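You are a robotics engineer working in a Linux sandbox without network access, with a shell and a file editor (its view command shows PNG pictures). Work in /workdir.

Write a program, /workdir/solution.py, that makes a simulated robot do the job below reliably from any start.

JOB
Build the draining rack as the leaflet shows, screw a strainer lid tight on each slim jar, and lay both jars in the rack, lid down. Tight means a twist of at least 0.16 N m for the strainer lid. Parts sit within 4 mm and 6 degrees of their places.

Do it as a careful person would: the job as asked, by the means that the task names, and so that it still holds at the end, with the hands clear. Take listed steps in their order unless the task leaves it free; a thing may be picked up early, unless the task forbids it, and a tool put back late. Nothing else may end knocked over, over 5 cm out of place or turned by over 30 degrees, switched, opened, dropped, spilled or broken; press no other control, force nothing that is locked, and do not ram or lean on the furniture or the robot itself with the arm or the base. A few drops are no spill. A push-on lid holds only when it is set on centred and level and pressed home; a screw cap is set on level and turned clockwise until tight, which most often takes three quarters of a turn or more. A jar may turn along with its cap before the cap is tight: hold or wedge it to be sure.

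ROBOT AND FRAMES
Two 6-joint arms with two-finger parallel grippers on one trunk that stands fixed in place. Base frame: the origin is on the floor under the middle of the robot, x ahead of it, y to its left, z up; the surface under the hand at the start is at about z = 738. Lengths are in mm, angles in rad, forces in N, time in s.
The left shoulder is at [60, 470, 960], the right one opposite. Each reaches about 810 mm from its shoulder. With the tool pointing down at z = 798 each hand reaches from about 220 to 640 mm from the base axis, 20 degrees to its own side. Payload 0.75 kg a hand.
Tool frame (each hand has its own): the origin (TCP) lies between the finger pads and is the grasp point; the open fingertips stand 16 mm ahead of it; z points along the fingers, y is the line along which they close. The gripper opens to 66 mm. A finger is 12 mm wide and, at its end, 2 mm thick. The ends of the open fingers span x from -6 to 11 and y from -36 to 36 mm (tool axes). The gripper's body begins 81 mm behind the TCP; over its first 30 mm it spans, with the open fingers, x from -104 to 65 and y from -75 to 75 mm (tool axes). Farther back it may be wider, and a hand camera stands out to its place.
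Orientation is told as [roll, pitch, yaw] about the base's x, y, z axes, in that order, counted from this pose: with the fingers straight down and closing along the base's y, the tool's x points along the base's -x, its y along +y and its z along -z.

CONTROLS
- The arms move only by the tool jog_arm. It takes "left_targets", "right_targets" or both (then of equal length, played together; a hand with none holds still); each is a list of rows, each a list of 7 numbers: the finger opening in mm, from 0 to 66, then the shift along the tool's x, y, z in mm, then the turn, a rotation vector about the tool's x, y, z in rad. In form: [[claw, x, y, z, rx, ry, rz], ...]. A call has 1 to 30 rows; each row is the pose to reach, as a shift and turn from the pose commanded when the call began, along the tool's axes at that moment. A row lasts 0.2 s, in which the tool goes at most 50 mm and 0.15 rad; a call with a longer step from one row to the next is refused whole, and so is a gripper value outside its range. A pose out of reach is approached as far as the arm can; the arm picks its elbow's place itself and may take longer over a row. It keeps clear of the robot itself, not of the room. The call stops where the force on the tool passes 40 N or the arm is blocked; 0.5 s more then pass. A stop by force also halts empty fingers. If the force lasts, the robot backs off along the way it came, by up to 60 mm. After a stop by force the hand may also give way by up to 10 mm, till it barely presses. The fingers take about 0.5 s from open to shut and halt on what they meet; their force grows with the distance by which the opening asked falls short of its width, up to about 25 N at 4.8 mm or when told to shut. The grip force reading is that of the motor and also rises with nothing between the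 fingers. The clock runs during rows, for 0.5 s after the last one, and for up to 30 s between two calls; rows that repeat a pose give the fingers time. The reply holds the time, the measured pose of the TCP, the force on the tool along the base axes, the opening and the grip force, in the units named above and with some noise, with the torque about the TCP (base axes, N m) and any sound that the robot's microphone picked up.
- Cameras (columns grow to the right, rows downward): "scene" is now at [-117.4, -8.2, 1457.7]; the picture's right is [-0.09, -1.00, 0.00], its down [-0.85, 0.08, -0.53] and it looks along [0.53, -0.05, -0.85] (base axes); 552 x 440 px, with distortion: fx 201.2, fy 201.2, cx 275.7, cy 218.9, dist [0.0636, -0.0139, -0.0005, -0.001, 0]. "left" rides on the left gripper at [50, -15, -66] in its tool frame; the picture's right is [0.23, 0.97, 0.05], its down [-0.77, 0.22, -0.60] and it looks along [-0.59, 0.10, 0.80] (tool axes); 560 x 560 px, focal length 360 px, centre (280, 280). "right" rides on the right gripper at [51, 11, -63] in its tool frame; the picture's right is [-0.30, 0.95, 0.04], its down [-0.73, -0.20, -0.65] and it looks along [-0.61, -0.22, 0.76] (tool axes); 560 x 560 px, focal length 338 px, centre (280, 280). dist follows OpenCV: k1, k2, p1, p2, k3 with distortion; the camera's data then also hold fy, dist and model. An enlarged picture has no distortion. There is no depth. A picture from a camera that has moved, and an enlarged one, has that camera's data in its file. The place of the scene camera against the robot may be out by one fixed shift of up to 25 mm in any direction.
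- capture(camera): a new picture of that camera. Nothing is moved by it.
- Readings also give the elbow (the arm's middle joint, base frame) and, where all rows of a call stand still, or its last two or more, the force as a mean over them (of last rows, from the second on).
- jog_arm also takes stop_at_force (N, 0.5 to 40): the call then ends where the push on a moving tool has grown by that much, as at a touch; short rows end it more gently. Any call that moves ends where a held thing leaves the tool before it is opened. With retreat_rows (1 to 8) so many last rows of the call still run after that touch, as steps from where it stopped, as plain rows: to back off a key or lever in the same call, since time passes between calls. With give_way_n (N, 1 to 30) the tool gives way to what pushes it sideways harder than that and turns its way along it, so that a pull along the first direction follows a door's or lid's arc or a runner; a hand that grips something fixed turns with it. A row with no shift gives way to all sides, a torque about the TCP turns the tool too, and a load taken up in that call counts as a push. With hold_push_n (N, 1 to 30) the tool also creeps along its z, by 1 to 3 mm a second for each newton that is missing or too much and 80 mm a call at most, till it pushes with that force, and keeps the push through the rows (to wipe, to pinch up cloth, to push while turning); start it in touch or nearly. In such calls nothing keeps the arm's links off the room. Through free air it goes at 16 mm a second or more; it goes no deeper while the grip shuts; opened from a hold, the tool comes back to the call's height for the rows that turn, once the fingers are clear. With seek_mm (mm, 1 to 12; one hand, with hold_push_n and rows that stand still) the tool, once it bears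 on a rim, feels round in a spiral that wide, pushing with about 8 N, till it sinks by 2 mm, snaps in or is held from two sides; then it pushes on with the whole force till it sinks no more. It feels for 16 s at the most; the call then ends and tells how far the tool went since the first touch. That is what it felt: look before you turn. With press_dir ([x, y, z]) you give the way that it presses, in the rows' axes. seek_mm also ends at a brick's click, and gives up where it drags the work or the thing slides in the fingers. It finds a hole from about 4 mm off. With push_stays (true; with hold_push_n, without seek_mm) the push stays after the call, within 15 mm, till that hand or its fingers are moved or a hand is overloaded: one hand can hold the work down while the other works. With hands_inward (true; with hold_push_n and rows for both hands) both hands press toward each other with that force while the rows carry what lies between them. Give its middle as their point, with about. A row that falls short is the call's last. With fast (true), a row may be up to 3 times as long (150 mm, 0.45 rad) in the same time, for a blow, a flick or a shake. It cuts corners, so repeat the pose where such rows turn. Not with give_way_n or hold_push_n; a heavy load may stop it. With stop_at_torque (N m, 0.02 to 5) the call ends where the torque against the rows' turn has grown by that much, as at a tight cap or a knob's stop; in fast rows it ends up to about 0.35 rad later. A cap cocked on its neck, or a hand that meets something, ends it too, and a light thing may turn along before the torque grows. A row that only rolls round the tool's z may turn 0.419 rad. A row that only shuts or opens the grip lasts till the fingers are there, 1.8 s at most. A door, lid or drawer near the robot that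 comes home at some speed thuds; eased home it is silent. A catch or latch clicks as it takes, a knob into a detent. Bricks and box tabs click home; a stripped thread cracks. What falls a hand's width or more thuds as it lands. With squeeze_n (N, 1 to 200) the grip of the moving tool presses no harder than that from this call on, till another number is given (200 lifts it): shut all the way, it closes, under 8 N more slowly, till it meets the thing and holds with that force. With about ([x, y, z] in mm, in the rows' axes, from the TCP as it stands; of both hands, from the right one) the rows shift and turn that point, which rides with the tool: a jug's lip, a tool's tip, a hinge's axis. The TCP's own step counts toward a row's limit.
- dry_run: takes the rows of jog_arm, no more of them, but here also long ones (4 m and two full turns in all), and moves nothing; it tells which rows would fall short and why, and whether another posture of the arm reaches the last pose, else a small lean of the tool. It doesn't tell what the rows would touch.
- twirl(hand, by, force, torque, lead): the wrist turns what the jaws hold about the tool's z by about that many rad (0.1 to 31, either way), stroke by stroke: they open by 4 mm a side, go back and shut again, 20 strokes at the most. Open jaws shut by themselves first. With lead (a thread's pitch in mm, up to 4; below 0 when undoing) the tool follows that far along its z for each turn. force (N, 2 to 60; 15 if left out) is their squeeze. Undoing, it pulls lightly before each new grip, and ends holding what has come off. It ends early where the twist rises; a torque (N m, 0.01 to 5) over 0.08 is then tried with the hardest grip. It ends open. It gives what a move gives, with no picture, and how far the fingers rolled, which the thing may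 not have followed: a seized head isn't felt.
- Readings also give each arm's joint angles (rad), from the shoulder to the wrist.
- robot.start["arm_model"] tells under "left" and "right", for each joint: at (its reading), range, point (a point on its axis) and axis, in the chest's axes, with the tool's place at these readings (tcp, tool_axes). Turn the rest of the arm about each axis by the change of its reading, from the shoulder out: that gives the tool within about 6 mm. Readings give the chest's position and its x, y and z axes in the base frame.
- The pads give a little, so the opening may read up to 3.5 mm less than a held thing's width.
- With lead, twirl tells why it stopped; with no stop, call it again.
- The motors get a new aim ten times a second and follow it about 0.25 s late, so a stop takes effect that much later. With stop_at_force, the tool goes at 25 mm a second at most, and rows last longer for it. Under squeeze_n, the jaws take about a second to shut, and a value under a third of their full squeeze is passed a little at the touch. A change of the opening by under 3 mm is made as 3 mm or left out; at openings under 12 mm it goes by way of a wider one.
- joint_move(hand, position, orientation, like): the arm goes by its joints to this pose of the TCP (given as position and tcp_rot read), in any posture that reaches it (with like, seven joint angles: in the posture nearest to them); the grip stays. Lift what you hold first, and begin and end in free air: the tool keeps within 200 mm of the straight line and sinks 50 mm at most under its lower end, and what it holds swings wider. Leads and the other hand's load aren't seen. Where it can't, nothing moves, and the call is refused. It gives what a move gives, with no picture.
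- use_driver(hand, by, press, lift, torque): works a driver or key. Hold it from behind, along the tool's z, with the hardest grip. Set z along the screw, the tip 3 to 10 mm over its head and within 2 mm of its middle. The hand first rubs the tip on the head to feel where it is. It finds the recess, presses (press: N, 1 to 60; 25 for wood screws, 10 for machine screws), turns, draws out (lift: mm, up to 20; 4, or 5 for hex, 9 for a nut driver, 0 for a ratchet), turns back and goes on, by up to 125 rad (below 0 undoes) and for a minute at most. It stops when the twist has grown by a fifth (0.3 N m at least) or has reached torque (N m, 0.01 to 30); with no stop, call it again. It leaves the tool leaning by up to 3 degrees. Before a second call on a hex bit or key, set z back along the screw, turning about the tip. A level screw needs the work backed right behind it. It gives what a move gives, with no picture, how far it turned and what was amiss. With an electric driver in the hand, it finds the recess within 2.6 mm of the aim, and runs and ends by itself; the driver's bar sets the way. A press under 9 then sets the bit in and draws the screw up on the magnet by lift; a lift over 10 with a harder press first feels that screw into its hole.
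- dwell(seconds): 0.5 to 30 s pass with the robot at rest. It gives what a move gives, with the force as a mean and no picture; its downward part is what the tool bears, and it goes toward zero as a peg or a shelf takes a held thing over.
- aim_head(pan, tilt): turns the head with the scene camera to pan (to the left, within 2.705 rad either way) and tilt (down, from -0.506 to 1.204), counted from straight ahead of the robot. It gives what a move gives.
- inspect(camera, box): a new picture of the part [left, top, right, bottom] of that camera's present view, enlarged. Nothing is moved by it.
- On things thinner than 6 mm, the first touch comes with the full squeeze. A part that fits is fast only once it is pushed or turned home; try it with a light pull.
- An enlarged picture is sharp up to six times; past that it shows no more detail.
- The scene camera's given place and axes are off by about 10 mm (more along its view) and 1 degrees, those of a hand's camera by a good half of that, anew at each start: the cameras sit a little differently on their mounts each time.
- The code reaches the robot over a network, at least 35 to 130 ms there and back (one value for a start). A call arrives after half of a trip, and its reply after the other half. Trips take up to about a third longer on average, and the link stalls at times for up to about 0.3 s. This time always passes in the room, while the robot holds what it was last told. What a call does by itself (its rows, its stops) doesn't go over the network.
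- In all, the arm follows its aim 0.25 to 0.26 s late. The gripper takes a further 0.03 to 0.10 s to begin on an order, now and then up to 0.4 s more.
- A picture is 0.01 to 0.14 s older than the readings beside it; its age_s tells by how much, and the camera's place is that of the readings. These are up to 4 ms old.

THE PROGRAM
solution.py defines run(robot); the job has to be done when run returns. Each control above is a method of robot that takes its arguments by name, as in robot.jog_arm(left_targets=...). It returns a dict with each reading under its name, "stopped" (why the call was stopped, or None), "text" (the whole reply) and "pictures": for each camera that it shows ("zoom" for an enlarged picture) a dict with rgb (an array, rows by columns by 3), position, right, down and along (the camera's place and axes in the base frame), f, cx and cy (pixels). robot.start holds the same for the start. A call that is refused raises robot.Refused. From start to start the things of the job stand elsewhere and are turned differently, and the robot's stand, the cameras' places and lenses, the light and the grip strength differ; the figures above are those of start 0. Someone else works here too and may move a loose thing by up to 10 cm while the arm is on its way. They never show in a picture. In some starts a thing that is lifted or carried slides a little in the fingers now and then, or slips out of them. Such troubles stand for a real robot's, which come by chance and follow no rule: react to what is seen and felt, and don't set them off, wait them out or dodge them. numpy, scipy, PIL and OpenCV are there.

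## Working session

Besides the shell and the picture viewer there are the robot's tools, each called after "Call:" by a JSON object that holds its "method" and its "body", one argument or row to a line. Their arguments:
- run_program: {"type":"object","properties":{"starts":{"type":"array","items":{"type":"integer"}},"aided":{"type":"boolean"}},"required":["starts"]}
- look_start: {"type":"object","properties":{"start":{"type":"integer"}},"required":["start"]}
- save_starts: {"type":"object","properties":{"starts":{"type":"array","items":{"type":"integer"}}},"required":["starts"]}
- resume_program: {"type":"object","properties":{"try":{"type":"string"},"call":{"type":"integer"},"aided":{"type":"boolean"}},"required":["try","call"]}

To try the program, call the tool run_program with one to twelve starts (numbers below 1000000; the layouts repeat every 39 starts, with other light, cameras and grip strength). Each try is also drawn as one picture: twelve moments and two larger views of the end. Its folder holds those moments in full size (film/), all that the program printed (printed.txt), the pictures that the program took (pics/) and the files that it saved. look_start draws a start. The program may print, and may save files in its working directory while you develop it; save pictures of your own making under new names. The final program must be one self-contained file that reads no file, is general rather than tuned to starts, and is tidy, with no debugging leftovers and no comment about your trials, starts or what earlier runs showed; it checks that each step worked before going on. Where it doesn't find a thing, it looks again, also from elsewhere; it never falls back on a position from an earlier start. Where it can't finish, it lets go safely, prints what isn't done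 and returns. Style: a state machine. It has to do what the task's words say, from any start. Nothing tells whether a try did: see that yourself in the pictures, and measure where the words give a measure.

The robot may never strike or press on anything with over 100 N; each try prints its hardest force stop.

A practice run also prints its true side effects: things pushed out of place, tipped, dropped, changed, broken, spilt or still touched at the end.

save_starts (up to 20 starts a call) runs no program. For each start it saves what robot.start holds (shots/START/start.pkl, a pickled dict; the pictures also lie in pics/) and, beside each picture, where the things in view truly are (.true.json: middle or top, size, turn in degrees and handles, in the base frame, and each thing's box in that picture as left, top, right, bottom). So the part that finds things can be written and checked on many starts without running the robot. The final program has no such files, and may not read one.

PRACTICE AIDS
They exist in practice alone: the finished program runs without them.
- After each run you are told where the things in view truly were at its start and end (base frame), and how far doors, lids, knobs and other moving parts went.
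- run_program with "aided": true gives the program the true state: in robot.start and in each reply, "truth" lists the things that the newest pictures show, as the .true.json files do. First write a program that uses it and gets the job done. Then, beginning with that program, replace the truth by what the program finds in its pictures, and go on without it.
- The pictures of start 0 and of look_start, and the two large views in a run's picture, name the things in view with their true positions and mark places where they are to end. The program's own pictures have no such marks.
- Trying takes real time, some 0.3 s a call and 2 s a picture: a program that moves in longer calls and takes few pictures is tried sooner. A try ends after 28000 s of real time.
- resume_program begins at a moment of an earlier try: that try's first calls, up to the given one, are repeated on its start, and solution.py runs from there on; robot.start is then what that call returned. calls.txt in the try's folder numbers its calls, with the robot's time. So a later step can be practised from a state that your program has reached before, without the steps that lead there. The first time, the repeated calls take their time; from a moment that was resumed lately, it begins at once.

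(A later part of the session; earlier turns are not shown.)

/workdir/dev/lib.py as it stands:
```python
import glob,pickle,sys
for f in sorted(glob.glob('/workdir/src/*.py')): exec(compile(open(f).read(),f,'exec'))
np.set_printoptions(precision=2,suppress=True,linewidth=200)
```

```bash
cd /workdir && cat src/30_vision.py src/35_search.py
```

```text
# ---------------------------------------------------------------- pictures and outlines

FULL_CONTRAST = 0.35
FEWEST_POINTS = 15
INDEPENDENT_POINTS = 40
EDGE_NOISE, SHAPE_NOISE = 0.5, 0.2


class View:
    """One undistorted picture with the feature maps in which outlines are sought."""

    def __init__(self, picture):
        self.rgb = picture['rgb'].astype(np.float32)
        self.f = float(picture['f'])
        self.centre = np.array([picture['cx'], picture['cy']], float) - 0.5
        self.size = np.array(self.rgb.shape[1::-1])
        u, _, vt = np.linalg.svd(np.c_[picture['right'], picture['down'], picture['along']])
        self.told = pose(u @ vt, picture['position'])
        self.maps = {}

    def pixels(self, points):
        return points[..., :2] / np.maximum(points[..., 2:], 1.0) * self.f + self.centre

    def rays(self, pixels):
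        xy = (np.asarray(pixels, float) - self.centre) / self.f
        return np.concatenate([xy, np.ones(xy.shape[:-1] + (1,))], axis=-1)

    def inside(self, pixels, margin=3):
        return ((pixels >= margin) & (pixels <= self.size - 1 - margin)).all(axis=-1)

    def feature(self, look, blur):
        """A map that is high on things of this look, whatever the light's colour and strength."""
        if (look, blur) not in self.maps:
            smooth = cv2.GaussianBlur(self.rgb, (0, 0), blur)
            if look == 'dark':
                value = -1.6 * np.log(smooth.mean(axis=2) + 45)
            elif look == 'sheen':
                value = 2.0 * np.log(smooth.mean(axis=2) + 25)
            else:
                value = np.log(smooth + 10) @ np.array(COLOUR_AXES[look], np.float32)
            self.maps[look, blur] = value.astype(np.float32)
        return self.maps[look, blur]

    def sample(self, look, blur, pixels):
        flat = pixels.reshape(-1, pixels.shape[-2], 2).astype(np.float32)
        values = cv2.remap(self.feature(look, blur), flat, None, cv2.INTER_LINEAR, borderMode=cv2.BORDER_REPLICATE)
        return values.reshape(pixels.shape[:-1])

    def contrast(self, looks, pixels, normals, blur):
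        """How much each edge stands out inward of its normal; pixels is (edges, trials, 2)."""
        result = np.zeros(pixels.shape[:2], np.float32)
        for look in set(looks):
            rows = looks == look
            step = normals[rows] * (0.6 + blur)
            result[rows] = self.sample(look, blur, pixels[rows] - step) - self.sample(look, blur, pixels[rows] + step)
        return result

    def nearest_edges(self, looks, pixels, normals, reach):
        """For each point the pixel of the best edge along its normal, and how far it can be trusted."""
        offsets = np.arange(-np.ceil(reach) - 1, np.ceil(reach) + 2)
        across, along = normals[:, None], normals[:, None, ::-1] * [1, -1]
        line = pixels[:, None] + offsets[:, None] * across
        contrast = sum(self.contrast(looks, line + k * along, across, 0.8) for k in (-1.3, 0, 1.3)) / 3
        inner = contrast[:, 1:-1]
        peaks = np.where((inner >= contrast[:, :-2]) & (inner > contrast[:, 2:]), np.maximum(inner, 0), 0)
        at = (peaks * np.exp(-0.5 * (offsets[1:-1] / reach) ** 2)).argmax(axis=1)
        rows = np.arange(len(at))
        before, top, after = contrast[rows, at], contrast[rows, at + 1], contrast[rows, at + 2]
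        fine = np.clip(0.5 * (before - after) / np.minimum(before - 2 * top + after, -1e-6), -0.5, 0.5)
        trust = np.clip((peaks[rows, at] - 0.05) / 0.12, 0, 1) * self.inside(pixels)
        return pixels + (offsets[at + 1] + fine)[:, None] * normals, trust


def first_hits(solid, T, rays):
    """Depths at which rays from the camera enter a solid that has the pose T in the camera's frame."""
    depth = np.full(len(rays), np.inf)
    centre = apply(T, solid.centre)
    near = np.flatnonzero(centre @ centre - (rays @ centre) ** 2 / (rays ** 2).sum(axis=1) < solid.radius ** 2)
    if len(near):
        normals = solid.planes[:, :3] @ T[:3, :3].T
        slope = rays[near] @ normals.T
        reach = (normals @ T[:3, 3] - solid.planes[:, 3]) / np.where(np.abs(slope) < 1e-9, 1e-9, slope)
        enter = np.where(slope <= -1e-9, reach, 0).max(axis=1)
        leave = np.where(slope > -1e-9, reach, np.inf).min(axis=1)
        depth[near] = np.where(enter < leave, enter, np.inf)
    return depth


class Outline:
    """Points on the visible silhouette of a shape that has the pose T in the camera's frame."""

    def __init__(self, view, shape, T, others=(), spacing=4.0):
        points, normals, looks = [np.zeros((0, 3))], [np.zeros((0, 2))], []
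        for solid in shape:
            seen = apply(T, solid.corners)
            if solid.look is None or seen[:, 2].min() < 5:
                continue
            flat = view.pixels(seen)
            ring = cv2.convexHull(flat.astype(np.float32), returnPoints=False).ravel()
            after = np.roll(ring, -1)
            steps = flat[after] - flat[ring]
            lengths = np.maximum(np.linalg.norm(steps, axis=1), 1e-6)
            ends = np.cumsum(lengths)
            along = np.arange(spacing / 2, ends[-1], spacing)
            edge = np.searchsorted(ends, along)
            share = 1 - (ends[edge] - along) / lengths[edge]
            z0, z1 = seen[ring[edge], 2], seen[after[edge], 2]
            share = (share * z0 / (share * z0 + (1 - share) * z1))[:, None]
            points.append(solid.corners[ring[edge]] * (1 - share) + solid.corners[after[edge]] * share)
            normals.append(steps[edge][:, ::-1] * [1, -1] / lengths[edge, None])
            looks += [solid.look] * len(edge)
        points, normals, looks = np.vstack(points), np.vstack(normals), np.array(looks, str)
        seen = apply(T, points)
        pixels = view.pixels(seen)
        keep = view.inside(pixels)
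        points, normals, looks, seen, pixels = points[keep], normals[keep], looks[keep], seen[keep], pixels[keep]
        rays = view.rays(pixels + normals * np.maximum(1.5, 0.5 * view.f / seen[:, 2:]))
        keep, backed = np.ones(len(points), bool), looks != 'sheen'
        middle = unit(rays.sum(axis=0))
        spread = np.arccos(np.min(rays @ middle / np.linalg.norm(rays, axis=1), initial=1.0))
        for solids, place in [(shape, T), *others]:
            centres = apply(place, [solid.centre for solid in solids])
            distances = np.linalg.norm(centres, axis=1)
            aside = distances * np.sin(np.clip(np.arccos(np.clip(centres @ middle / distances, -1, 1)) - spread, 0, np.pi / 2))
            for solid in [solid for solid, gap in zip(solids, aside) if gap < solid.radius]:
                left = np.flatnonzero(keep)
                depth = first_hits(solid, place, rays[left])
                hidden = (depth < seen[left, 2] - 1.5) & (solid.tone != 'glass' or solids is not shape)
                keep[left] = ~hidden & ~(np.isfinite(depth) & (looks[left] == solid.tone))
                backed[left] |= np.isfinite(depth) & (solid.tone == 'dark')
        keep &= backed
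        self.points, self.normals, self.looks, self.pixels = points[keep], normals[keep], looks[keep], pixels[keep]

    def __len__(self):
        return len(self.points)


class Match:
    """The pose, near a guess with a known spread, in which a shape's outline lies best on a picture's edges."""

    def __init__(self, view, shape, guess, spread, others=()):
        self.view, self.guess, self.T = view, guess, guess
        self.stiffness = np.linalg.inv(spread + np.diag([1e-4] * 3 + [1e-8] * 3))
        self.quality, self.information, self.pull = 0.0, np.zeros((6, 6)), np.zeros(6)
        self.outline = Outline(view, shape, guess, others)
        if len(self.outline) < FEWEST_POINTS:
            return
        few = slice(None, None, max(1, len(self.outline) // 130))
        starts, reach = self.search(spread, few)
        reaches = [r for r in (20, 14, 10, 7, 5) if r <= reach] + [4, 3]
        self.T = max((self.settle(T, reaches, few) for T in starts), key=lambda found: found[0])[1]
        for reaches in ((5, 4, 3), (2.5, 2)):
            self.outline = Outline(view, shape, self.T, others)
            if len(self.outline) < FEWEST_POINTS:
                self.quality = 0.0
                return
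            self.T = self.settle(self.T, reaches, slice(None))[1]

    def search(self, spread, few):
        """The best few poses on a grid over the ways in which the spread moves the outline most."""
        view, outline = self.view, self.outline
        points, normals, pixels = outline.points[few], outline.normals[few], outline.pixels[few]
        values, vectors = np.linalg.eigh(spread)
        root = vectors * np.sqrt(np.maximum(values, 0))
        slopes = np.vstack([edge_errors(view, self.guess, points, np.tile(axis, (len(points), 1)), pixels)[1]
                            for axis in np.eye(2)])
        _, sizes, ways = np.linalg.svd(slopes @ root / np.sqrt(len(points)), full_matrices=False)
        if sizes[0] < 1.2:
            return [self.guess], 0
        for step in (2.5, 4, 6, 9, 13, 19, 28):
            counts = np.round(3 * sizes / step - 0.2).astype(int)
            if np.prod(2.0 * counts + 1) < 16000:
                break
        grid = np.stack(np.meshgrid(*[np.arange(-n, n + 1) for n in counts]), axis=-1).reshape(-1, 6) * step
        sigmas = grid / np.maximum(sizes, 1e-6)
        near = np.linalg.norm(sigmas, axis=1) < 3.6
        grid, sigmas = grid[near], sigmas[near]
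        twists = sigmas @ ways @ root.T
        turns = self.guess[:3, :3] @ Rotation.from_rotvec(twists[:, 3:]).as_matrix()
        seen = (turns @ points.T).transpose(2, 0, 1) + apply(self.guess, twists[:, :3])
        contrast = view.contrast(outline.looks[few], view.pixels(seen), normals[:, None], min(0.4 * step, 6))
        score = np.clip(contrast, -0.05, FULL_CONTRAST).mean(axis=0) * (1 - 0.012 * (sigmas ** 2).sum(axis=1))
        starts = [self.guess]
        while len(starts) < 8 and score.max() > 0:
            best = score.argmax()
            starts.append(self.guess @ from_twist(twists[best]))
            score[np.linalg.norm(grid - grid[best], axis=1) < 1.9 * step] = 0
        return starts, 2 * step

    def settle(self, T, reaches, few):
        """Draws the outline onto the nearest edges within ever shorter reaches; gives a score and the pose."""
        view, outline = self.view, self.outline
        points, normals, looks = outline.points[few], outline.normals[few], outline.looks[few]
        noise = np.hypot(EDGE_NOISE, SHAPE_NOISE * view.f / apply(T, points)[:, 2].mean())
        worth = min(1.0, INDEPENDENT_POINTS / len(points)) / noise ** 2
        groups = looks == np.unique(looks)[:, None]  # all edges of one look may seem a little swollen or shrunk
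        for reach in reaches:
            pixels = view.pixels(apply(T, points))
            targets, trust = view.nearest_edges(looks, pixels, normals, reach)
            for _ in range(2):
                errors, slopes = edge_errors(view, T, points, normals, targets)
                weights = worth * trust / (1 + (errors / (0.7 * reach)) ** 2) ** 2
                swelling = (groups * weights) @ slopes / (groups @ weights + 1 / (0.8 * noise) ** 2)[:, None]
                weighted = (slopes - groups.T @ swelling).T * weights
                away = to_twist(inverse(self.guess) @ T)
                self.information = weighted @ slopes
                self.pull = self.information @ away - weighted @ errors
                away = np.linalg.solve(self.information + self.stiffness, self.pull)
                T = self.guess @ from_twist(away)
        self.support = trust * np.exp(-0.5 * (errors / (1.9 * noise)) ** 2)
        self.quality = float(self.support.mean())
        self.surprise = float(np.sqrt(away @ self.stiffness @ away))
        return self.quality - 0.004 * self.surprise ** 2, T


def edge_errors(view, T, points, normals, targets):
    """Pixel distances of points from their edges, and their slopes by a twist of T in its own frame."""
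    seen = apply(T, points)
    errors = ((view.pixels(seen) - targets) * normals).sum(axis=1)
    z = seen[:, 2:]
    pull = view.f / z * np.c_[normals, -(normals * seen[:, :2] / z).sum(axis=1)] @ T[:3, :3]
    return errors, np.c_[pull, np.cross(points, pull)]


# ---------------------------------------------------------------- finding things anywhere on the table

def turned(T, step, span=360):
    return [pose(rot_z(angle * DEG)) @ T for angle in range(0, span, step)]


SPOTS = np.array([(x, y, 0) for x in range(230, 745, 5) for y in range(-590, 500, 5)], np.float32)
POSTURES = {'base': turned(np.eye(4), 5), 'side': turned(shift(z=BOARD_TOP), 8), 'rail': turned(shift(z=25), 4, 180),
            'jar': [shift(z=BOARD_TOP)], 'lid': [shift(z=BOARD_TOP)],
            'jar board': turned(np.eye(4), 5), 'rail board': turned(np.eye(4), 5, 180)}
NUDGES = np.stack(np.meshgrid(*[(-1, 0, 1)] * 4), axis=-1).reshape(-1, 4)
CLEAR_CONTRAST = 0.2


def edge_strength(view, outline, rows, seen, blur_mm):
    """From 0 to 1, how clear an edge lies at each of the points `seen`, which are (outline rows, trials, 3)."""
    blur = max(round(2 * blur_mm * view.f / float(seen[0, :, 2].mean())) / 2, 0.8)
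    contrast = view.contrast(outline.looks[rows], view.pixels(seen), outline.normals[rows, None], blur)
    return np.tanh(np.maximum(contrast / CLEAR_CONTRAST, -0.3))


def telling(outline):
    """A weight for each point, high for the rarer looks; the sheen, which needs the right light, has none."""
    _, look, counts = np.unique(outline.looks, return_inverse=True, return_counts=True)
    weights = (outline.looks != 'sheen') / (counts[look] + 5.0) ** 0.7
    return weights * np.count_nonzero(weights) / max(weights.sum(), 1e-9)


def proposals(view, kind, spots, postures, count):
    """Poses, anywhere in a view, at which much of a shape's outline meets edges."""
    back, found = inverse(view.place), []
    spots = spots[view.inside(view.pixels(apply(back, spots)), 10) & (apply(back, spots)[:, 2] < 2 * view.place[2, 3])]
    if not len(spots):
        return []
    moves = (spots @ back[:3, :3].T).astype(np.float32)
    for T in postures:
        outline = Outline(view, SHAPES[kind], back @ shift(*spots.mean(axis=0)) @ T)
        if len(outline) < FEWEST_POINTS:
            continue
        left, sums = np.arange(len(spots)), np.cumsum(telling(outline))
        for points, kept in ((14, 500), (90, 40)):
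            rows = np.searchsorted(sums, (np.arange(points) + 0.5) / points * sums[-1])
            seen = apply(back @ T, outline.points[rows]).astype(np.float32)[:, None] + moves[left]
            score = edge_strength(view, outline, rows, seen, 2.2).mean(axis=0)
            order = np.argsort(-score)[:kept]
            left, score = left[order], score[order]
        found += [(value, shift(*spot) @ T) for value, spot in zip(score, spots[left])]
    chosen = []
    for _, T in sorted(found, key=lambda pair: -pair[0]):
        if all(norm(T[:3, 3] - other[:3, 3]) > 11 or norm(T[:3, :3] - other[:3, :3]) > 0.4 for other in chosen):
            chosen.append(T)
        if len(chosen) == count:
            break
    return chosen


class Sighting:
    """A proposed pose, nudged to where it agrees best with several views."""

    def __init__(self, views, kind, T):
        self.kind, self.shape, self.views = kind, SHAPES[kind], views
        outlines = [(view, Outline(view, self.shape, inverse(view.place) @ T, spacing=6.0)) for view in views]
        outlines = [(view, outline) for view, outline in outlines if len(outline)]
        scale = np.array([1, 1, any(view.arm for view in views), (kind not in ROUND) / HULLS[kind].radius])
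        for step in (3.0, 3.0, 2.0, 2.0, 1.0, 1.0, 0.5):
            trials = np.array([pose(rot_z(a) @ T[:3, :3], T[:3, 3] + (x, y, z))
                               for x, y, z, a in np.unique(NUDGES * scale * step, axis=0)])
            score = np.zeros(len(trials))
            for view, outline in outlines:
                seen = (inverse(view.place) @ trials)[:, :3] @ np.c_[outline.points, np.ones(len(outline))].T
                score += telling(outline) @ edge_strength(view, outline, slice(None), seen.transpose(2, 0, 1), 0.8 * step)
            T = trials[score.argmax()]
        self.T = T

    def weigh(self, others):
        """Sets how much of the outline that the other solids leave visible is confirmed, in all and as a share."""
        confirmed, length = 0.0, 0.0
        for view in self.views:
            back = inverse(view.place)
            outline = Outline(view, self.shape, back @ self.T, view.robot + [(shape, back @ T) for shape, T in others])
            if len(outline):
                mm = apply(back @ self.T, outline.points)[:, 2].mean() / view.f
                targets, trust = view.nearest_edges(outline.looks, outline.pixels, outline.normals, max(2.0, 2.0 / mm))
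                misses = np.linalg.norm(targets - outline.pixels, axis=1) / max(1.2, 1.3 / mm)
                lengths = 4 * mm * telling(outline)
                confirmed += lengths @ (trust * np.exp(-0.5 * misses ** 2))
                length += lengths.sum()
        self.evidence, self.share = confirmed - 0.45 * length, confirmed / (length + 15)
        return self.evidence


def overlap(kind, T, other_kind, other_T):
    """Whether two things would have to share space."""
    def inside(points, shape, place):
        return np.mean(np.min([solid.gaps(place, points) for solid in shape], axis=0) < 1.0)
    return max(inside(apply(T, CLOUDS[kind]), SHAPES[other_kind], other_T),
               inside(apply(other_T, CLOUDS[other_kind]), SHAPES[kind], T)) > 0.1


def sightings(views, kind, count, known, spots):
    """The best-confirmed poses for up to `count` things of a kind; `known` lists other things as (kind, pose)."""
    pool = [Sighting(views, kind, T) for view in views for T in proposals(view, kind, spots, POSTURES[kind], 3 + 2 * count)]
    solids = [(SHAPES[other], T) for other, T in known]
    for sighting in pool:
        sighting.weigh(solids)
    pool = [sighting for sighting in pool if sighting.share > 0.3 and not any(
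        overlap(kind, sighting.T, other, T) for other, T in known if other == kind)]
    chosen = []
    for _ in range(count if count == 1 else 2 * count):
        chosen = chosen[len(chosen) >= count:]
        free = [one for one in pool if not any(overlap(kind, one.T, kind, other.T) for other in chosen)]
        screens = solids + [(other.shape, other.T) for other in chosen]
        best = max(free, key=lambda one: one.weigh(screens), default=None)
        if best and best.share > 0.5:
            chosen.append(best)
    return chosen
```

```bash
cd /workdir && cat src/40_estimate.py src/50_arm.py
```

```text
# ---------------------------------------------------------------- arm kinematics

SIDE_SIGN = {'left': -1, 'right': 1}
SHOULDERS = {'left': np.array([60.0, 470, 960]), 'right': np.array([60.0, -470, 960])}
UPPER_ARM, FOREARM_LENGTH, HAND_LENGTH = np.array([59.5, 0, 300.0]), 300.0, 199.8
WRIST_REACH = 598.0
JOINT_LOW = np.array([-3.054, -1.815, 0.035, -3.054, -1.832, -3.054])
JOINT_HIGH = np.array([3.054, 1.221, 3.106, 3.054, 2.199, 3.054])


def chain(hand, q):
    """The tool's pose, the forearm's pose, and a point on and the direction of each joint's axis."""
    s, shoulder = SIDE_SIGN[hand], SHOULDERS[hand]
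    upper = rot_z(s * q[0]) @ rot_y(q[1])
    elbow, fore = shoulder + upper @ UPPER_ARM, upper @ rot_y(q[2])
    wrist, bent = elbow + FOREARM_LENGTH * fore[:, 2], fore @ rot_z(s * q[3]) @ rot_y(q[4])
    tool = pose(bent @ rot_z(s * q[5]), wrist + HAND_LENGTH * bent[:, 2])
    axes = np.array([s * EZ, upper[:, 1], upper[:, 1], s * fore[:, 2], bent[:, 1], s * bent[:, 2]])
    return tool, pose(fore, elbow), np.array([shoulder, shoulder, elbow, wrist, wrist, wrist]), axes


def forward(hand, q):
    return chain(hand, q)[0]


def backward(hand, T):
    """Joint angles for a tool pose, elbow up and wrist bent forward; the arm is stretched if it falls short."""
    s, upper = SIDE_SIGN[hand], norm(UPPER_ARM)
    wrist = T[:3, 3] - HAND_LENGTH * T[:3, 2] - SHOULDERS[hand]
    crook = np.arctan2(UPPER_ARM[0], UPPER_ARM[2])
    bend = np.arccos(np.clip((wrist @ wrist - upper ** 2 - FOREARM_LENGTH ** 2) / (2 * upper * FOREARM_LENGTH), -1, 1))
    lean = (np.arctan2(norm(wrist[:2]), wrist[2]) - crook
            - np.arctan2(FOREARM_LENGTH * np.sin(bend), upper + FOREARM_LENGTH * np.cos(bend)))
    M = (rot_z(heading(wrist)) @ rot_y(lean + bend + crook)).T @ T[:3, :3]
    return np.array([s * heading(wrist), lean, bend + crook, s * heading(M[:, 2]),
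                     np.arccos(np.clip(M[2, 2], -1, 1)), s * np.arctan2(M[2, 1], -M[2, 0])])


def within_reach(hand, T):
    """The pose, drawn level toward the shoulder as far as the arm needs it."""
    wrist = T[:3, 3] - HAND_LENGTH * T[:3, 2] - SHOULDERS[hand]
    excess = norm(wrist[:2]) - np.sqrt(WRIST_REACH ** 2 - wrist[2] ** 2)
    return shift(*-max(excess, 0) * unit(wrist[:2])) @ T


def joint_room(q):
    """The least angle left to a joint's limit, to a stretched elbow or to a straight wrist."""
    return min((q - JOINT_LOW).min(), (JOINT_HIGH - q).min(), q[2] - 0.42, q[4] - 0.25)


def holding_torques(hand, q):
    """Rough torques (N m) with which the motors carry the arm."""
    tool, fore, points, axes = chain(hand, q)
    masses = [(0.8, (points[1] + 2 * points[2]) / 3, 2), (0.75, apply(fore, (0, 0, 180)), 3),
              (0.7, apply(tool, (-8, 0, -125)), 6)]
    levers = np.zeros((6, 3))
    for mass, centre, carriers in masses:
        levers[:carriers] += mass * (centre - points[:carriers])
    return 9.81e-3 * (axes[:, 0] * levers[:, 1] - axes[:, 1] * levers[:, 0])


# ---------------------------------------------------------------- joint estimate of all poses

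def adjoint(T):
    R = T[:3, :3]
    return np.block([[R, np.cross(T[:3, 3], R.T).T], [np.zeros((3, 3)), R]])


def doubt(mm, degrees):
    """Standard deviations of a pose along and about its own axes."""
    return np.r_[np.broadcast_to(mm, 3), np.broadcast_to(degrees, 3) * DEG]


class Belief:
    """One Kalman filter over the arms' errors, the cameras' mounts and the places of the things."""
    SIZE = 160

    def __init__(self):
        self.spread = np.zeros((self.SIZE, self.SIZE))
        self.nodes, self.used = [], 0

    def enrol(self, node, count):
        self.nodes.append(node)
        self.used += count
        return np.arange(self.used - count, self.used)

    def forget(self, slots, deviations):
        self.spread[slots] = 0
        self.spread[:, slots] = 0
        self.spread[slots, slots] = np.square(deviations)

    @staticmethod
    def slopes(node, origin):
        return adjoint(inverse(node.place)) @ (node.slopes() - origin.slopes())

    def relative(self, node, origin):
        """The pose of a node in the frame of another, and its spread as a twist in its own frame."""
        slopes = self.slopes(node, origin)
        return inverse(origin.place) @ node.place, slopes @ self.spread @ slopes.T

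    def absorb(self, node, origin, guess, information, pull):
        """Takes in a measurement of a relative pose, given as information and pull on a twist of the guess."""
        total = np.zeros(self.SIZE)
        for _ in range(3):
            slopes = self.slopes(node, origin)
            bent = to_twist(inverse(guess) @ inverse(origin.place) @ node.place) - slopes @ total
            gain = self.spread @ slopes.T @ np.linalg.inv(np.eye(6) + information @ slopes @ self.spread @ slopes.T)
            step = gain @ (pull - information @ bent) - total
            total += step
            for each in self.nodes:
                each.nudge(step[each.slots])
        self.spread -= gain @ information @ slopes @ self.spread
        self.spread = (self.spread + self.spread.T) / 2


class Node:
    """A frame with an uncertain pose in the frame of its parent."""

    def __init__(self, belief, parent, T, deviations):
        self.belief, self.slots = belief, belief.enrol(self, 6)
        self.put(parent, T, deviations)

    def put(self, parent, T, deviations):
        self.parent, self.T = parent, T
        self.belief.forget(self.slots, deviations)

    def loosen(self, deviations):
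        self.belief.spread[self.slots, self.slots] += np.square(deviations)

    def hand_over(self, parent):
        """From now on the frame rides with another parent; what is known of its place is kept."""
        change = np.eye(Belief.SIZE)
        change[self.slots] = self.belief.slopes(self, parent)
        self.belief.spread = change @ self.belief.spread @ change.T
        self.parent, self.T = parent, inverse(parent.place) @ self.place

    @property
    def place(self):
        return self.parent.place @ self.T if self.parent else self.T

    @property
    def at(self):
        return self.place[:3, 3]

    def slopes(self):
        slopes = self.parent.slopes() if self.parent else np.zeros((6, Belief.SIZE))
        slopes[:, self.slots] += adjoint(self.place)
        return slopes

    def nudge(self, step):
        self.T = self.T @ from_twist(step)


class Thing(Node):
    def __init__(self, belief, kind, parent, T, deviations):
        super().__init__(belief, parent, T, deviations)
        self.kind, self.shape = kind, SHAPES[kind]
        self.corners = np.vstack([solid.corners for solid in self.shape])


class Tool:
    """The true tool frame: the motors' angles plus fixed offsets, sag and a play that changes as they move."""
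    OFFSETS = np.array([1.0, 1.4, 1.8, 2.6, 2.2, 2.8]) * DEG
    SAG = np.array([0, 0.05, 0.2, 0.3, 0.5, 0]) * DEG
    PLAY = np.array([0.1, 0.08, 0.1, 0.25, 0.25, 0.3]) * DEG

    def __init__(self, belief, hand, q):
        self.belief, self.hand, self.slots = belief, hand, belief.enrol(self, 18)
        self.errors, self.q, self.torques = np.zeros((3, 6)), q, holding_torques(hand, q)
        belief.forget(self.slots, np.r_[self.OFFSETS, self.SAG, self.PLAY])

    def moved_to(self, q):
        self.stir(np.abs(q - self.q).max() / 0.3)
        self.q, self.torques = q, holding_torques(self.hand, q)

    def stir(self, amount):
        kept, play, spread = np.exp(-amount), self.slots[12:], self.belief.spread
        self.errors[2] *= kept
        spread[play] *= kept
        spread[:, play] *= kept
        spread[play, play] += (1 - kept ** 2) * self.PLAY ** 2

    def error(self, torques):
        return self.errors[0] + self.errors[1] * torques + self.errors[2]

    def motor_angles(self, T):
        q = backward(self.hand, T)
        return q - self.error(holding_torques(self.hand, q))

    def place_at(self, q):
        return forward(self.hand, q + self.error(holding_torques(self.hand, q)))

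    def links(self):
        return chain(self.hand, self.q + self.error(self.torques))

    @property
    def place(self):
        return self.links()[0]

    def slopes(self):
        _, _, points, axes = self.links()
        twists = np.c_[np.cross(points, axes), axes].T
        slopes = np.zeros((6, Belief.SIZE))
        slopes[:, self.slots] = np.hstack([twists, twists * self.torques, twists])
        return slopes

    def nudge(self, step):
        self.errors += step.reshape(3, 6)


# ---------------------------------------------------------------- moving an arm

FULL_OPEN = 66.0


class Trouble(Exception):
    """A step did not work out; the state machine looks again and decides how to go on."""


def read_pose(reply, hand):
    return pose(Rotation.from_euler('xyz', reply[hand + '_tcp_rot']).as_matrix() @ DOWN, reply[hand + '_position'])


def eased(count):
    """Shares of a way for rows that start and end gently, at most 1 / count apart."""
    count = max(int(np.ceil(count)), 1)
    speeds = np.ones(count) if count < 3 else np.r_[0.3, 0.7, np.ones(count - 2), 0.65, 0.3, 0.1]
    return np.cumsum(speeds) / speeds.sum()


class Arm:
    """Moves the true tool frame, leading the soft joints by what gravity and friction take."""
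    SOFTNESS = np.array([1.5, 2.85, 2.9, 12.0, 12.0, 60.0]) * 1e-3
    FRICTION = np.array([2.5, 2.0, 2.0, 3.0, 4.0, 4.5]) * 1e-3
    LOAD_FRICTION = np.array([0, 1.9, 1.9, 0, 4.0, 0]) * 1e-3

    def __init__(self, robot, belief, hand):
        self.robot, self.hand, self.reply = robot, hand, robot.start
        self.command = read_pose(robot.start, hand)
        self.command_known = False
        self.tool = Tool(belief, hand, backward(hand, self.command))
        self.mount = inverse(self.command) @ View(robot.start['pictures'][hand]).told
        self.camera = Node(belief, self.tool, self.mount, doubt((4, 4, 8), 0.5))
        self.claw = FULL_OPEN
        self.load = None
        self.sticking = np.ones((2, 6))

    @property
    def width(self):
        return self.reply[self.hand + '_gripper_width']

    @property
    def place(self):
        return self.tool.place

    def note(self, reply):
        self.reply = reply
        self.tool.moved_to(backward(self.hand, read_pose(reply, self.hand)))

    def lead(self, q, directions):
        """How far the command must lie ahead of these angles for the joints to move in these directions."""
        torques = holding_torques(self.hand, q)
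        friction = (self.FRICTION + self.LOAD_FRICTION * np.abs(torques)) * np.where(directions > 0, *self.sticking)
        return self.SOFTNESS * torques + directions * friction

    def lose_command(self):
        self.command = forward(self.hand, self.tool.q + self.lead(self.tool.q, np.zeros(6)))
        self.command_known = False

    def anchor(self):
        """In free air: makes the commanded pose known again by giving it outright."""
        if self.command_known:
            return
        q = self.tool.q + self.lead(self.tool.q, np.zeros(6))
        T = forward(self.hand, q)
        angles = Rotation.from_matrix(T[:3, :3] @ DOWN).as_euler('xyz')
        try:
            self.note(self.robot.joint_move(hand=self.hand, position=T[:3, 3].tolist(), orientation=angles.tolist(),
                                            like=np.insert(q, 2, 0).tolist()))
        except self.robot.Refused:
            return
        self.command, self.command_known = T, True

    def send(self, commands, **options):
        """Plays commanded poses as rows; gives the reason if the robot stopped early."""
        steps, last = [], self.command
        for T in commands:
            way = to_twist(inverse(last) @ T)
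            count = int(max(norm(way[:3]) / 48, norm(way[3:]) / 0.145)) + 1
            steps += [blend(last, T, (k + 1) / count) for k in range(count)]
            last = T
        for first in range(0, len(steps), 30):
            part = steps[first:first + 30]
            rows = [[float(self.claw), *to_twist(inverse(self.command) @ T).tolist()] for T in part]
            self.note(self.robot.jog_arm(**{self.hand + '_targets': rows}, **options))
            self.command = part[-1]
            if self.reply['stopped']:
                self.lose_command()
                return self.reply['stopped']
        return None

    def follow(self, path, free=True, push=np.zeros(3)):
        """Takes the motors along a list of angles, pressing with the force `push` (N) on what is in the way."""
        q = self.tool.q
        rest = self.lead(q, np.zeros(6))
        ahead = backward(self.hand, self.command) - q - rest
        directions = np.clip(ahead / np.abs(self.lead(q, np.where(ahead > 0, 1, -1)) - rest), -1, 1)
        commands, turned_at = [], q
        for goal in path:
            moving = np.abs(goal - turned_at) > 6e-4
            directions = np.where(moving, np.sign(goal - turned_at), directions)
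            turned_at = np.where(moving, goal, turned_at)
            tool, _, points, axes = chain(self.hand, goal)
            press = self.SOFTNESS * (np.cross(axes, tool[:3, 3] - points) @ push) * 1e-3
            commands.append(forward(self.hand, goal + self.lead(goal, directions) + press))
        stopped = self.send(commands + commands[-1:] * 2)
        if stopped:
            raise Trouble(stopped)
        if free and self.command_known:
            self.learn_friction(path[-1], directions, np.abs(self.tool.q - q) > 3e-3)

    def learn_friction(self, goal, directions, moved):
        assumed = np.abs(self.lead(goal, directions) - self.lead(goal, np.zeros(6)))
        for j in np.flatnonzero(moved & (np.abs(directions) == 1)):
            short = (goal[j] - self.tool.q[j]) * directions[j] / assumed[j]
            side = int(directions[j] < 0)
            self.sticking[side, j] = np.clip(self.sticking[side, j] * (1 + 0.3 * np.clip(short, -0.5, 0.5)), 0.3, 2.5)

    def room(self, T):
        return joint_room(self.tool.motor_angles(T))

    def line_path(self, start, goal, step):
        """Angles for rows that go straight from one pose to another, by about `step` mm a row."""
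        way = to_twist(inverse(start) @ goal)
        count = max(norm(way[:3]), 250 * norm(way[3:])) / step
        return [self.tool.motor_angles(blend(start, goal, share)) for share in eased(count)]

    def line(self, T, step=20.0, **options):
        self.follow(self.line_path(self.place, T, step), **options)

    def reach(self, T, step=20.0, within=1.0, tries=3):
        """Moves straight to a pose and corrects until the readings agree with it."""
        self.line(T, step)
        for _ in range(tries):
            if self.miss(T) <= within:
                break
            self.line(T, 4.0)

    def miss(self, T):
        way = to_twist(inverse(self.place) @ T)
        return max(norm(way[:3]), 100 * norm(way[3:]))

    def swing_path(self, start, goal, step=35.0):
        """Angles for rows that go from one posture to another by the joints."""
        poses = [forward(self.hand, start + (goal - start) * share) for share in np.linspace(0, 1, 7)]
        ways = [to_twist(inverse(A) @ B) for A, B in zip(poses, poses[1:])]
        count = 6 * max(max(norm(way[:3]), 270 * norm(way[3:])) for way in ways) / step
        return [start + (goal - start) * share for share in eased(max(count, np.abs(goal - start).max() / 0.15))]

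    def grip(self, opening, **options):
        self.claw = opening
        stopped = self.send([self.command] * 3, **options)
        if stopped:
            raise Trouble(stopped)

    def points(self, T, width=None):
        """Points on the forearm, the hand and its load when the tool has this pose."""
        width = self.width if width is None else width
        points = [apply(T, HAND_CLOUD), apply(chain(self.hand, backward(self.hand, T))[1], FOREARM_CLOUD)]
        points += [apply(T @ shift(y=side * width / 2), FINGER_CLOUDS[side]) for side in (-1, 1)]
        if self.load:
            points.append(apply(T @ self.load.T, CLOUDS[self.load.kind]))
        return np.vstack(points)

    def solids(self, T=None, width=None):
        """The hand's pieces with their places."""
        T = self.place if T is None else T
        width = self.width if width is None else width
        return [(HAND, T)] + [(FINGERS[side], T @ shift(y=side * width / 2)) for side in (-1, 1)]
```

```bash
cd /workdir && cat src/60_scene.py; cat dev/harness.py; cat dev/replay.py dev/t_det.py
```

```text
# ---------------------------------------------------------------- looking at the work

HEAD_TILT = 0.9
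AMPLE = 30.0
COUNTS = {'lid': 2, 'jar': 2, 'rail': 3, 'base': 1, 'side': 2, 'rail board': 1, 'jar board': 1}
RESTING = {'lid': doubt((2, 2, 4), (0.7, 0.7, 0)), 'jar': doubt((2, 2, 4), (0.2, 0.2, 0)), 'rail': doubt((2, 2, 5), (0, 2, 3)),
           'base': doubt((2, 2, 0.2), (0.1, 0.1, 3)), 'side': doubt((2, 2, 2), (0.3, 1, 1.5)),
           'rail board': doubt((3, 3, 0.5), (0.1, 0.1, 3)), 'jar board': doubt((3, 3, 0.5), (0.1, 0.1, 3))}
CLEAREST = ('base', 'lid', 'rail', 'side', 'jar', 'jar board', 'rail board')


class Scene:
    """The arms, the cameras and the things, with the means to look at them."""

    def __init__(self, robot):
        self.robot, self.belief = robot, Belief()
        self.left, self.right = self.arms = [Arm(robot, self.belief, hand) for hand in ('left', 'right')]
        self.table = Node(self.belief, None, shift(z=740), doubt((0, 0, 10), 0))
        self.head = self.lens = None
        self.things = []

    def aim_head(self):
        self.robot.aim_head(pan=0.0, tilt=HEAD_TILT)
        self.robot.dwell(seconds=1.0)
        self.lens = self.robot.capture(camera='scene')['pictures']['scene']
        self.head = Node(self.belief, None, View(self.lens).told, doubt((12, 12, 18), 1.0))

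    def add(self, kind, T, deviations):
        self.things.append(Thing(self.belief, kind, self.table, T, deviations))
        return self.things[-1]

    def all(self, *kinds):
        return [thing for thing in self.things if thing.kind in kinds]

    def picture(self, arm, points=None, margin=15.0):
        """An enlarged picture round these points, by an arm's camera or (arm None) by the head's."""
        name, camera = (arm.hand, arm.camera) if arm else ('scene', self.head)
        lens = self.robot.start['pictures'][name] if arm else self.lens
        size = np.array(lens['rgb'].shape[1::-1], float)
        pixels = np.array([(0, 0), size])
        if points is not None:
            seen = apply(inverse(camera.place), points)
            depth = np.maximum(seen[:, 2:], 20.0)
            flat = np.vstack([seen[:, :2] / depth + s * margin / depth for s in (-1, 1)])
            if lens.get('dist') is not None:
                r2 = (flat ** 2).sum(axis=1, keepdims=True)
                flat = flat * (1 + lens['dist'][0] * r2 + lens['dist'][1] * r2 ** 2)
            pixels = np.clip(flat * lens['f'] + [lens['cx'], lens['cy']], 0, size)
        half = size / 2 * np.clip((np.ptp(pixels, axis=0) / size).max(), 1 / 3 if arm else 1 / 6, 1)
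        middle = np.clip((pixels.min(axis=0) + pixels.max(axis=0)) / 2, half, size - half)
        reply = self.robot.inspect(camera=name, box=np.round(np.r_[middle - half, middle + half]).astype(int).tolist())
        view = View(reply['pictures']['zoom'])
        view.arm, view.camera = arm, camera
        if arm:
            view.q = backward(arm.hand, view.told @ inverse(arm.mount))
            arm.tool.moved_to(view.q)
        return self.situate(view)

    def situate(self, view):
        """Notes where a view's camera now stands over the table, and which parts of the robot may hide things."""
        solids = [(PLATFORM, np.eye(4))]
        for arm in self.arms:
            solids += arm.solids()[1:] if arm is view.arm else arm.solids() + [(FOREARM, arm.tool.links()[1])]
        view.place = inverse(self.table.place) @ view.camera.place
        view.robot = [(shape, inverse(view.camera.place) @ T) for shape, T in solids]
        return view

    def fit(self, view, thing, least=0.5, sighted=None):
        """Seeks a thing near its expected place in a picture and, if it is there, takes the measurement in."""
        guess, spread = sighted or self.belief.relative(thing, view.camera)
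        back = inverse(view.camera.place)
        screens = self.situate(view).robot + [(other.shape, back @ other.place) for other in self.things if other is not thing]
        match = Match(view, thing.shape, guess, spread, screens)
        good = match.quality >= least and match.surprise < 6
        if good:
            self.belief.absorb(thing, view.camera, guess, match.information, match.pull)
        return good

    def look(self, arm, *things, margin=15.0):
        """One picture of these things; tells for each whether it was seen."""
        view = self.picture(arm, np.vstack([apply(thing.place, thing.corners) for thing in things]), margin)
        return [self.fit(view, thing) for thing in things]

    def overview(self):
        """The head camera's pictures of the whole work place."""
        z = self.table.at[2]
        return [self.picture(None, np.array([(250, y - 200, z), (250, y + 200, z), (720, y, z + 110)]), 0)
                for y in (-40, -370, 290)]

    def discover(self, kind, views):
        """Seeks the things of a kind that are not yet known; tells whether all are known now."""
        missing = COUNTS[kind] - len(self.all(kind))
        known = [(thing.kind, inverse(self.table.place) @ thing.place) for thing in self.things]
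        spots = SPOTS
        if 'board' in kind:
            carried = np.mean([thing.at for thing in self.all(kind.split()[0])], axis=0)
            spots = SPOTS[np.linalg.norm(SPOTS[:, :2] - carried[:2], axis=1) < 140]
        found = [self.add(kind, sighting.T, RESTING[kind]) for sighting in sightings(views, kind, missing, known, spots)]
        head_views = [view for view in views if not view.arm]
        for thing, seen in [(thing, inverse(self.head.place) @ thing.place) for thing in found]:
            if len(head_views) == len(views):
                view = min(views, key=lambda view: norm(view.pixels(seen[:3, 3]) - view.size / 2))
                thing.loosen(doubt((40, 40, 0), 0))
                self.fit(view, thing, 0.4, (seen, np.diag(doubt((3, 3, 3), (0.5, 0.5, 2 * (kind not in ROUND))) ** 2)))
        for view in head_views:
            view.place = inverse(self.table.place) @ self.head.place
        return len(found) == missing

    def find_fingers(self, arm):
        """Measures how the camera sits on the hand by the outline of the fingers."""
        shape = [Solid(solid.corners + [0, side * arm.width / 2, 0], solid.look, solid.tone)
                 for side in (-1, 1) for solid in FINGERS[side]]
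        view = self.picture(arm)
        guess, spread = self.belief.relative(arm.tool, arm.camera)
        match = Match(view, shape, guess, spread)
        if match.quality > 0.7:
            self.belief.absorb(arm.tool, arm.camera, guess, 4 * match.information, 4 * match.pull)
        return match.quality > 0.7

    def clearance(self, points, arm=None, but=()):
        """The least distance from these points to the things, the robot's platform and the other arm."""
        solids = [(solid, np.eye(4)) for solid in PLATFORM]
        for thing in self.things:
            if thing not in but and thing.parent is not (arm and arm.tool):
                pieces = thing.shape if 'board' in thing.kind else [HULLS[thing.kind]]
                solids += [(solid, thing.place) for solid in pieces]
        for other in self.arms:
            if arm and other is not arm:
                solids += [(solid, T) for shape, T in other.solids() + [(FOREARM, other.tool.links()[1])] for solid in shape]
        least = AMPLE
        for solid, T in solids:
            near = points[np.linalg.norm(points - apply(T, solid.centre), axis=1) < solid.radius + least]
            if len(near):
                least = min(least, solid.gaps(T, near).min())
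        return least

    def room(self, arm, T, width=None, but=()):
        """How far the arm keeps from everything, the table included, when the tool has this pose."""
        points = arm.points(T, width)
        return min(self.clearance(points, arm, but), points[:, 2].min() - self.table.at[2] + 10)

    def travel(self, arm, T, speed=35.0):
        """Takes the tool to a pose: straight up as far as needed, across by the joints, and straight down."""
        start, best = arm.place, None
        wanted = min(AMPLE, self.room(arm, start), self.room(arm, T)) - 3
        for rise in (0, 40, 80, 120, 170, 230):
            top = min(start[2, 3], T[2, 3]) + rise
            high = [within_reach(arm.hand, shift(z=top - end[2, 3]) @ end) if top > end[2, 3] else end for end in (start, T)]
            across = arm.swing_path(*[arm.tool.motor_angles(end) for end in high], speed)
            least = min(self.room(arm, place) for place in [high[0]] + [arm.tool.place_at(q) for q in across])
            if best is None or least > best[0] + 2:
                best = least, arm.line_path(start, high[0], 25.0) + across + arm.line_path(high[1], T, 25.0)
            if least >= (AMPLE - 3 if rise else max(wanted, 8)):
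                break
        if best[0] < min(wanted, 5):
            raise Trouble('there is no free way for the %s hand' % arm.hand)
        arm.follow(best[1])

    def park(self, arm):
        sign = SIDE_SIGN[arm.hand]
        T = pose(rot_z(0.5 * sign) @ DOWN, (290, -470 * sign, self.table.at[2] + 270))
        if arm.miss(T) > 25:
            self.travel(arm, T, 45.0)
        arm.anchor()

    def viewpoint(self, arm, target, bearing, slope, distance):
        """The tool's pose from which its camera looks down at a target along this bearing."""
        sight = rot_z(bearing) @ rot_y(slope) @ EX
        R = rot_z(bearing) @ rot_y(slope - 65 * DEG) @ DOWN
        return within_reach(arm.hand, pose(R, target - distance * sight - R @ arm.mount[:3, 3]))

    def calibrate(self, arm):
        """Learns the arm's errors and its camera's mount by looking at the things from several sides."""
        base, views = self.all('base')[0].at, []
        own = np.mean([thing.at for thing in (self.all('rail') if arm is self.left else self.all('lid', 'jar', 'side'))], axis=0)
        for target, aside, slope in ((base, -0.7, 42), (base, 0, 50), (base, 0.7, 58),
                                     (own, 1.7, 65), (own, 0, 62), (own, -1.7, 65)):
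            bearing = heading(target - SHOULDERS[arm.hand]) + aside * SIDE_SIGN[arm.hand]
            self.travel(arm, self.viewpoint(arm, target, bearing, slope * DEG, 270 / np.sin(slope * DEG)), 45.0)
            if not views:
                self.find_fingers(arm)
            views.append(self.picture(arm))
            for thing in sorted(self.things, key=lambda thing: CLEAREST.index(thing.kind)):
                if norm(thing.at - arm.camera.at) < 520:
                    self.fit(views[-1], thing)
        for view in views:
            view.place = inverse(self.table.place) @ arm.tool.place_at(view.q) @ arm.camera.T
        return views



# ======== dev harness
import pickle, time, os, traceback
np.set_printoptions(precision=2,suppress=True,linewidth=200)
class Dev:
    n=0; truth=[]; view=None; im=None; t0=time.time(); t=0; quiet=False
class Spy:
    def __init__(s,robot): s._r=robot; s.start=robot.start; s.Refused=robot.Refused; Dev.truth=robot.start.get('truth') or []; os.makedirs('ov',exist_ok=True)
    def __getattr__(s,name):
        f=getattr(s._r,name)
        def g(**kw):
            r=f(**kw); Dev.n+=1; Dev.t=r.get('t',Dev.t)
            if r.get('truth') and kw.get('camera')=='scene': Dev.truth=r['truth']
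            if r.get('stopped'): log('STOPPED',r['stopped'])
            for l in r['text'].split('\n'):
                if not l.startswith(('t:','left_','right_','chest','head','taken','stopped')) and 'joints allow' not in l and 'times; it has' not in l: log('TEXT',l)
            return r
        return g
def log(*a):
    with open('log.txt','a') as f: print(f'[{Dev.n} {Dev.t:.0f}s/{time.time()-Dev.t0:.0f}]',*a,file=f)
def tw(T): return to_twist(T)/[1,1,1,DEG,DEG,DEG]
_Match=Match
class Match(_Match):
    def __init__(s,view,shape,guess,spread,others=()):
        s.surprise=0
        _Match.__init__(s,view,shape,guess,spread,others)
        if Dev.quiet: return
        if Dev.view is not view: Dev.view=view; Dev.im=np.ascontiguousarray((255*(view.rgb[:,:,::-1]/255)**0.7).astype(np.uint8))
        o=s.outline; sup=s.support if s.quality else np.zeros(len(o))
        for u,w in zip(view.pixels(apply(s.T,o.points)),sup): cv2.circle(Dev.im,tuple(int(round(x*16)) for x in u),12,(0,255,255) if w>.4 else (0,0,255),-1,cv2.LINE_AA,4)
        arm=getattr(view,'arm',None)
        cv2.imwrite(f'ov/{Dev.n:04d}.jpg',Dev.im[::-1,::-1] if arm else Dev.im)
        kind=[k for k in SHAPES if SHAPES[k][0] is shape[0]]
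        log('  match',arm.hand if arm else 'scene',*kind,f'n={len(o)} q={s.quality:.2f} s={s.surprise:.1f}',tw(inverse(guess)@s.T))
NAMES={'rack base':'base','rack side':'side','rack rail':'rail','slim jar':'jar','strainer lid':'lid','jar board':'jar board','rail board':'rail board'}
def true_pose(t):
    k=NAMES[t['name']];R=rot_z(t['yaw']*DEG);foot=t['centre'][:2]+t['foot_top_z'][:1]
    if k=='base': return pose(R,foot)@shift(y=6)
    if k=='rail': return pose(R@rot_z(np.pi/2),t['centre'])
    return pose(R if k not in('jar','lid') else np.eye(3),foot)
def from_truth(sc):
    tz=[t for t in Dev.truth if t['name']=='rack base'][0]['foot_top_z'][0]
    for t in Dev.truth:
        if t['name'] in NAMES:
            k=NAMES[t['name']]
            sc.add(k,shift(z=-tz)@true_pose(t),{'rail':doubt((8,8,3),(0,2,2)),'jar':doubt((8,8,.5),(.1,.1,0)),'lid':doubt((8,8,.5),(.2,.2,0))}.get(k,doubt((8,8,.5),(.1,.1,2))))
def compare(sc,*things):
    for th in things or sc.things:
        c=apply(th.place,(th.corners.min(0)+th.corners.max(0))/2)
        ts=[t for t in Dev.truth if NAMES.get(t['name'])==th.kind]
        if ts:
            t=min(ts,key=lambda t:norm(c-t['centre']));log('  truth',th.kind,t['centre'],t['yaw'],t['tilt'],'est-true',c-t['centre'],round(heading(th.place[:3,0])/DEG,1))
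from lib import *
import os,time
exec(open('/workdir/dev/harness.py').read())
def log(*a):
    if not Dev.mute: print(*a)
Dev.mute=True
class Fake:
    def __init__(s,D): s.start=D['start']
def open_run(run):
    D=pickle.load(open('/workdir/'+run+'/cal.pkl','rb'));sc=Scene(Fake(D));Dev.truth=D['truth']
    sc.lens=D['lens'];sc.head=Node(sc.belief,None,View(sc.lens).told,doubt((12,12,18),1.0))
    def view(i):
        r=D['rec'][i];v=View(r['pic']);v.arm={'left':sc.left,'right':sc.right,None:None}[r['hand']];v.camera=v.arm.camera if v.arm else sc.head
        for a,q in zip(sc.arms,r['qs']): a.tool.moved_to(q)
        Dev.n=i;v.q=v.arm and v.arm.tool.q
        return sc.situate(v)
    return D,sc,view
RUNS=['runs/011_start1','runs/011_start2']+['runs/012_start%d'%k for k in (4,5,8,10,11,42,45,48)]
os.makedirs('/tmp/w/ov',exist_ok=True);os.chdir('/tmp/w')
from replay import *
Q={}
_M=Match
class Match(_M):
    def __init__(s,view,shape,*a):
        _M.__init__(s,view,shape,*a);kind=([k for k in SHAPES if SHAPES[k][0] is shape[0]]+['f'])[0]
        if s.quality: Q.setdefault((view.arm.hand[0] if view.arm else 's')+kind,[]).append('%d%s'%(s.quality*100,'!%.0f'%s.surprise if s.surprise>3.5 else ''))
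import lib;lib.Match=Match
Dev.quiet=len(sys.argv)<4
for run in RUNS[int(sys.argv[1]):int(sys.argv[2])]:
    D,sc,view=open_run(run);vs=[view(i) for i in range(3)];Q.clear()
    it=iter([4,10,9,8,7,5,6,11,17,16,15,14,12,13]);sc.picture=lambda *a:view(next(it));sc.travel=lambda *a:None
    t0=time.time()
    ok=[sc.discover(kind,vs) for kind in ('lid','jar','rail','base')]
    for arm in sc.arms: hv=sc.calibrate(arm)
    for v in vs: v.place=inverse(sc.table.place)@sc.head.place
    ok+=[sc.discover('side',hv[3:]+vs[1:2])]+[sc.discover(k,vs) for k in ('rail board','jar board')]
    print(run,all(ok) or ok,'%.0fs'%(time.time()-t0),'table %.1f'%(sc.table.at[2]-[t for t in Dev.truth if t['name']=='rack base'][0]['foot_top_z'][0]))
    out=[]
    for th in sc.things:
            c=apply(th.place,HULLS[th.kind].centre)
            ts=[t for t in Dev.truth if NAMES.get(t['name'])==th.kind]
            if ts:
                t=min(ts,key=lambda t:norm(c-t['centre']));e=(c-t['centre']);a=wrap(heading(th.T[:3,0])-heading(true_pose(t)[:3,0]))/DEG
                if 'rail' in th.kind: a=(a+90)%180-90
                out.append('%s(%.0f %.0f %.0f %.0f°)'%(th.kind[0],*e,a))
    print('  ',*out);print('  ',*[k+':'+','.join(v) for k,v in Q.items() if 'base' in k or any('!' in x for x in v)])
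```

View /workdir/start0/pics/000_scene.png

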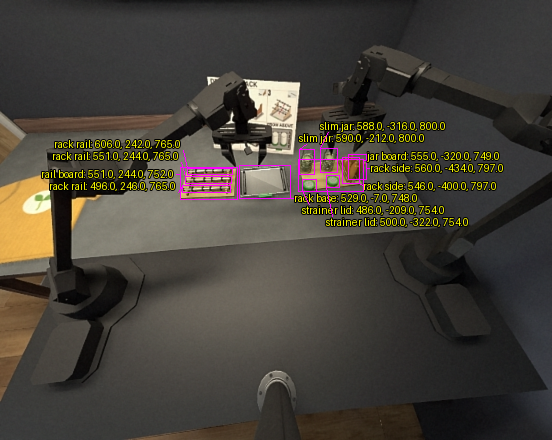

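```bash
cd /workdir && cat dev/e9.py dev/lib.py dev/sub.py mont.py; ls runs | tail -30; ls runs/012_start42; ls pics; cd dev; time python t_det.py 7 8 1
```

```text
def run(robot):
    robot=Spy(robot);sc=Scene(robot);rec=[]
    Dev.quiet=True
    def picture(arm,*a,**k):
        v=Scene.picture(sc,arm,*a,**k)
        rec.append(dict(hand=arm and arm.hand,pic=dict(rgb=v.rgb.astype(np.uint8),f=v.f,cx=v.centre[0]+.5,cy=v.centre[1]+.5,right=v.told[:3,0],down=v.told[:3,1],along=v.told[:3,2],position=v.told[:3,3]),qs=[a.tool.q for a in sc.arms]));return v
    sc.picture=picture;sc.fit=lambda *a:True
    for arm in sc.arms: arm.anchor();sc.park(arm)
    sc.aim_head();from_truth(sc);base=sc.all('base')[0]
    for y in (0,-300,300): sc.picture(None,np.array([[380,y-170,740],[650,y+170,850]]),0)
    sc.picture(None,np.array([[220,-560,740],[220,480,740],[750,0,850]]),0)
    for arm in sc.arms: sc.calibrate(arm);sc.park(arm)
    pickle.dump(dict(start=robot.start,lens=sc.lens,truth=Dev.truth,rec=rec),open('cal.pkl','wb'))
import glob,pickle,sys
for f in sorted(glob.glob('/workdir/src/*.py')): exec(compile(open(f).read(),f,'exec'))
np.set_printoptions(precision=2,suppress=True,linewidth=200)
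def sub(f,a,b,n=1):
    f='/workdir/'+f; s=open(f).read(); assert a in s,(f,a); open(f,'w').write(s.replace(a,b,n))
import sys,cv2,numpy as np
def mont(ims,cols,scale=1.0,labels=None):
    ims=[cv2.resize(i,None,fx=scale,fy=scale,interpolation=cv2.INTER_CUBIC if scale>1 else cv2.INTER_AREA) for i in ims]
    h=max(i.shape[0] for i in ims); w=max(i.shape[1] for i in ims)
    rows=(len(ims)+cols-1)//cols
    M=np.zeros((rows*h,cols*w,3),np.uint8)
    for k,i in enumerate(ims):
        M[k//cols*h:k//cols*h+i.shape[0],k%cols*w:k%cols*w+i.shape[1]]=i
        if labels: cv2.putText(M,labels[k],(k%cols*w+3,k//cols*h+14),0,0.45,(0,255,255),1)
    return M
if __name__=='__main__':
    out=sys.argv[1]; cols=int(sys.argv[2]); sc=float(sys.argv[3])
    cv2.imwrite(out,mont([cv2.imread(f) for f in sys.argv[4:]],cols,sc,[f.split('/')[-1][:-4] for f in sys.argv[4:]]))
002_start1
003_start0
004_start0
005_start0
006_start2
006_start4
006_start7
007_start0
007_start1
007_start3
007_start6
007_start9
008_start0
009_start0
010_start2
010_start7
011_start1
011_start11
011_start2
011_start4
011_start5
011_start8
012_start10
012_start11
012_start4
012_start42
012_start45
012_start48
012_start5
012_start8
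cal.pkl
calls.txt
film
film.png
ov
pics
printed.txt
solution.py
a.png
ail.png
b.png
c.png
ide.png
jar.png
lid.png
runs/012_start42 True 15s table -0.4
   l(-0 -4 -0 -0°) l(-1 -3 -1 -0°) j(-1 -5 -1 -0°) j(0 -5 -1 0°) r(16 -1 -14 1°) r(16 -0 -14 1°) r(2 -5 1 -1°) b(1 -4 -1 -0°) s(-1 -6 -1 -0°) s(-1 -6 -2 -0°) r(5 -4 -3 -0°) j(-1 -4 -1 179°)
   sbase:88 lbase:63,56,49!5,25!4 llid:80!5,12 lrail:45!4,36,35,44,30,69!6,71!7,28!5,61,54!4,49!5,63,62!5,72!6 ljar:69,23,39!4,35!4,20!4 rbase:75,86,79,65,86 rrail:48!5,58
real	0m15.769s
user	0m18.497s
sys	0m0.283s
```

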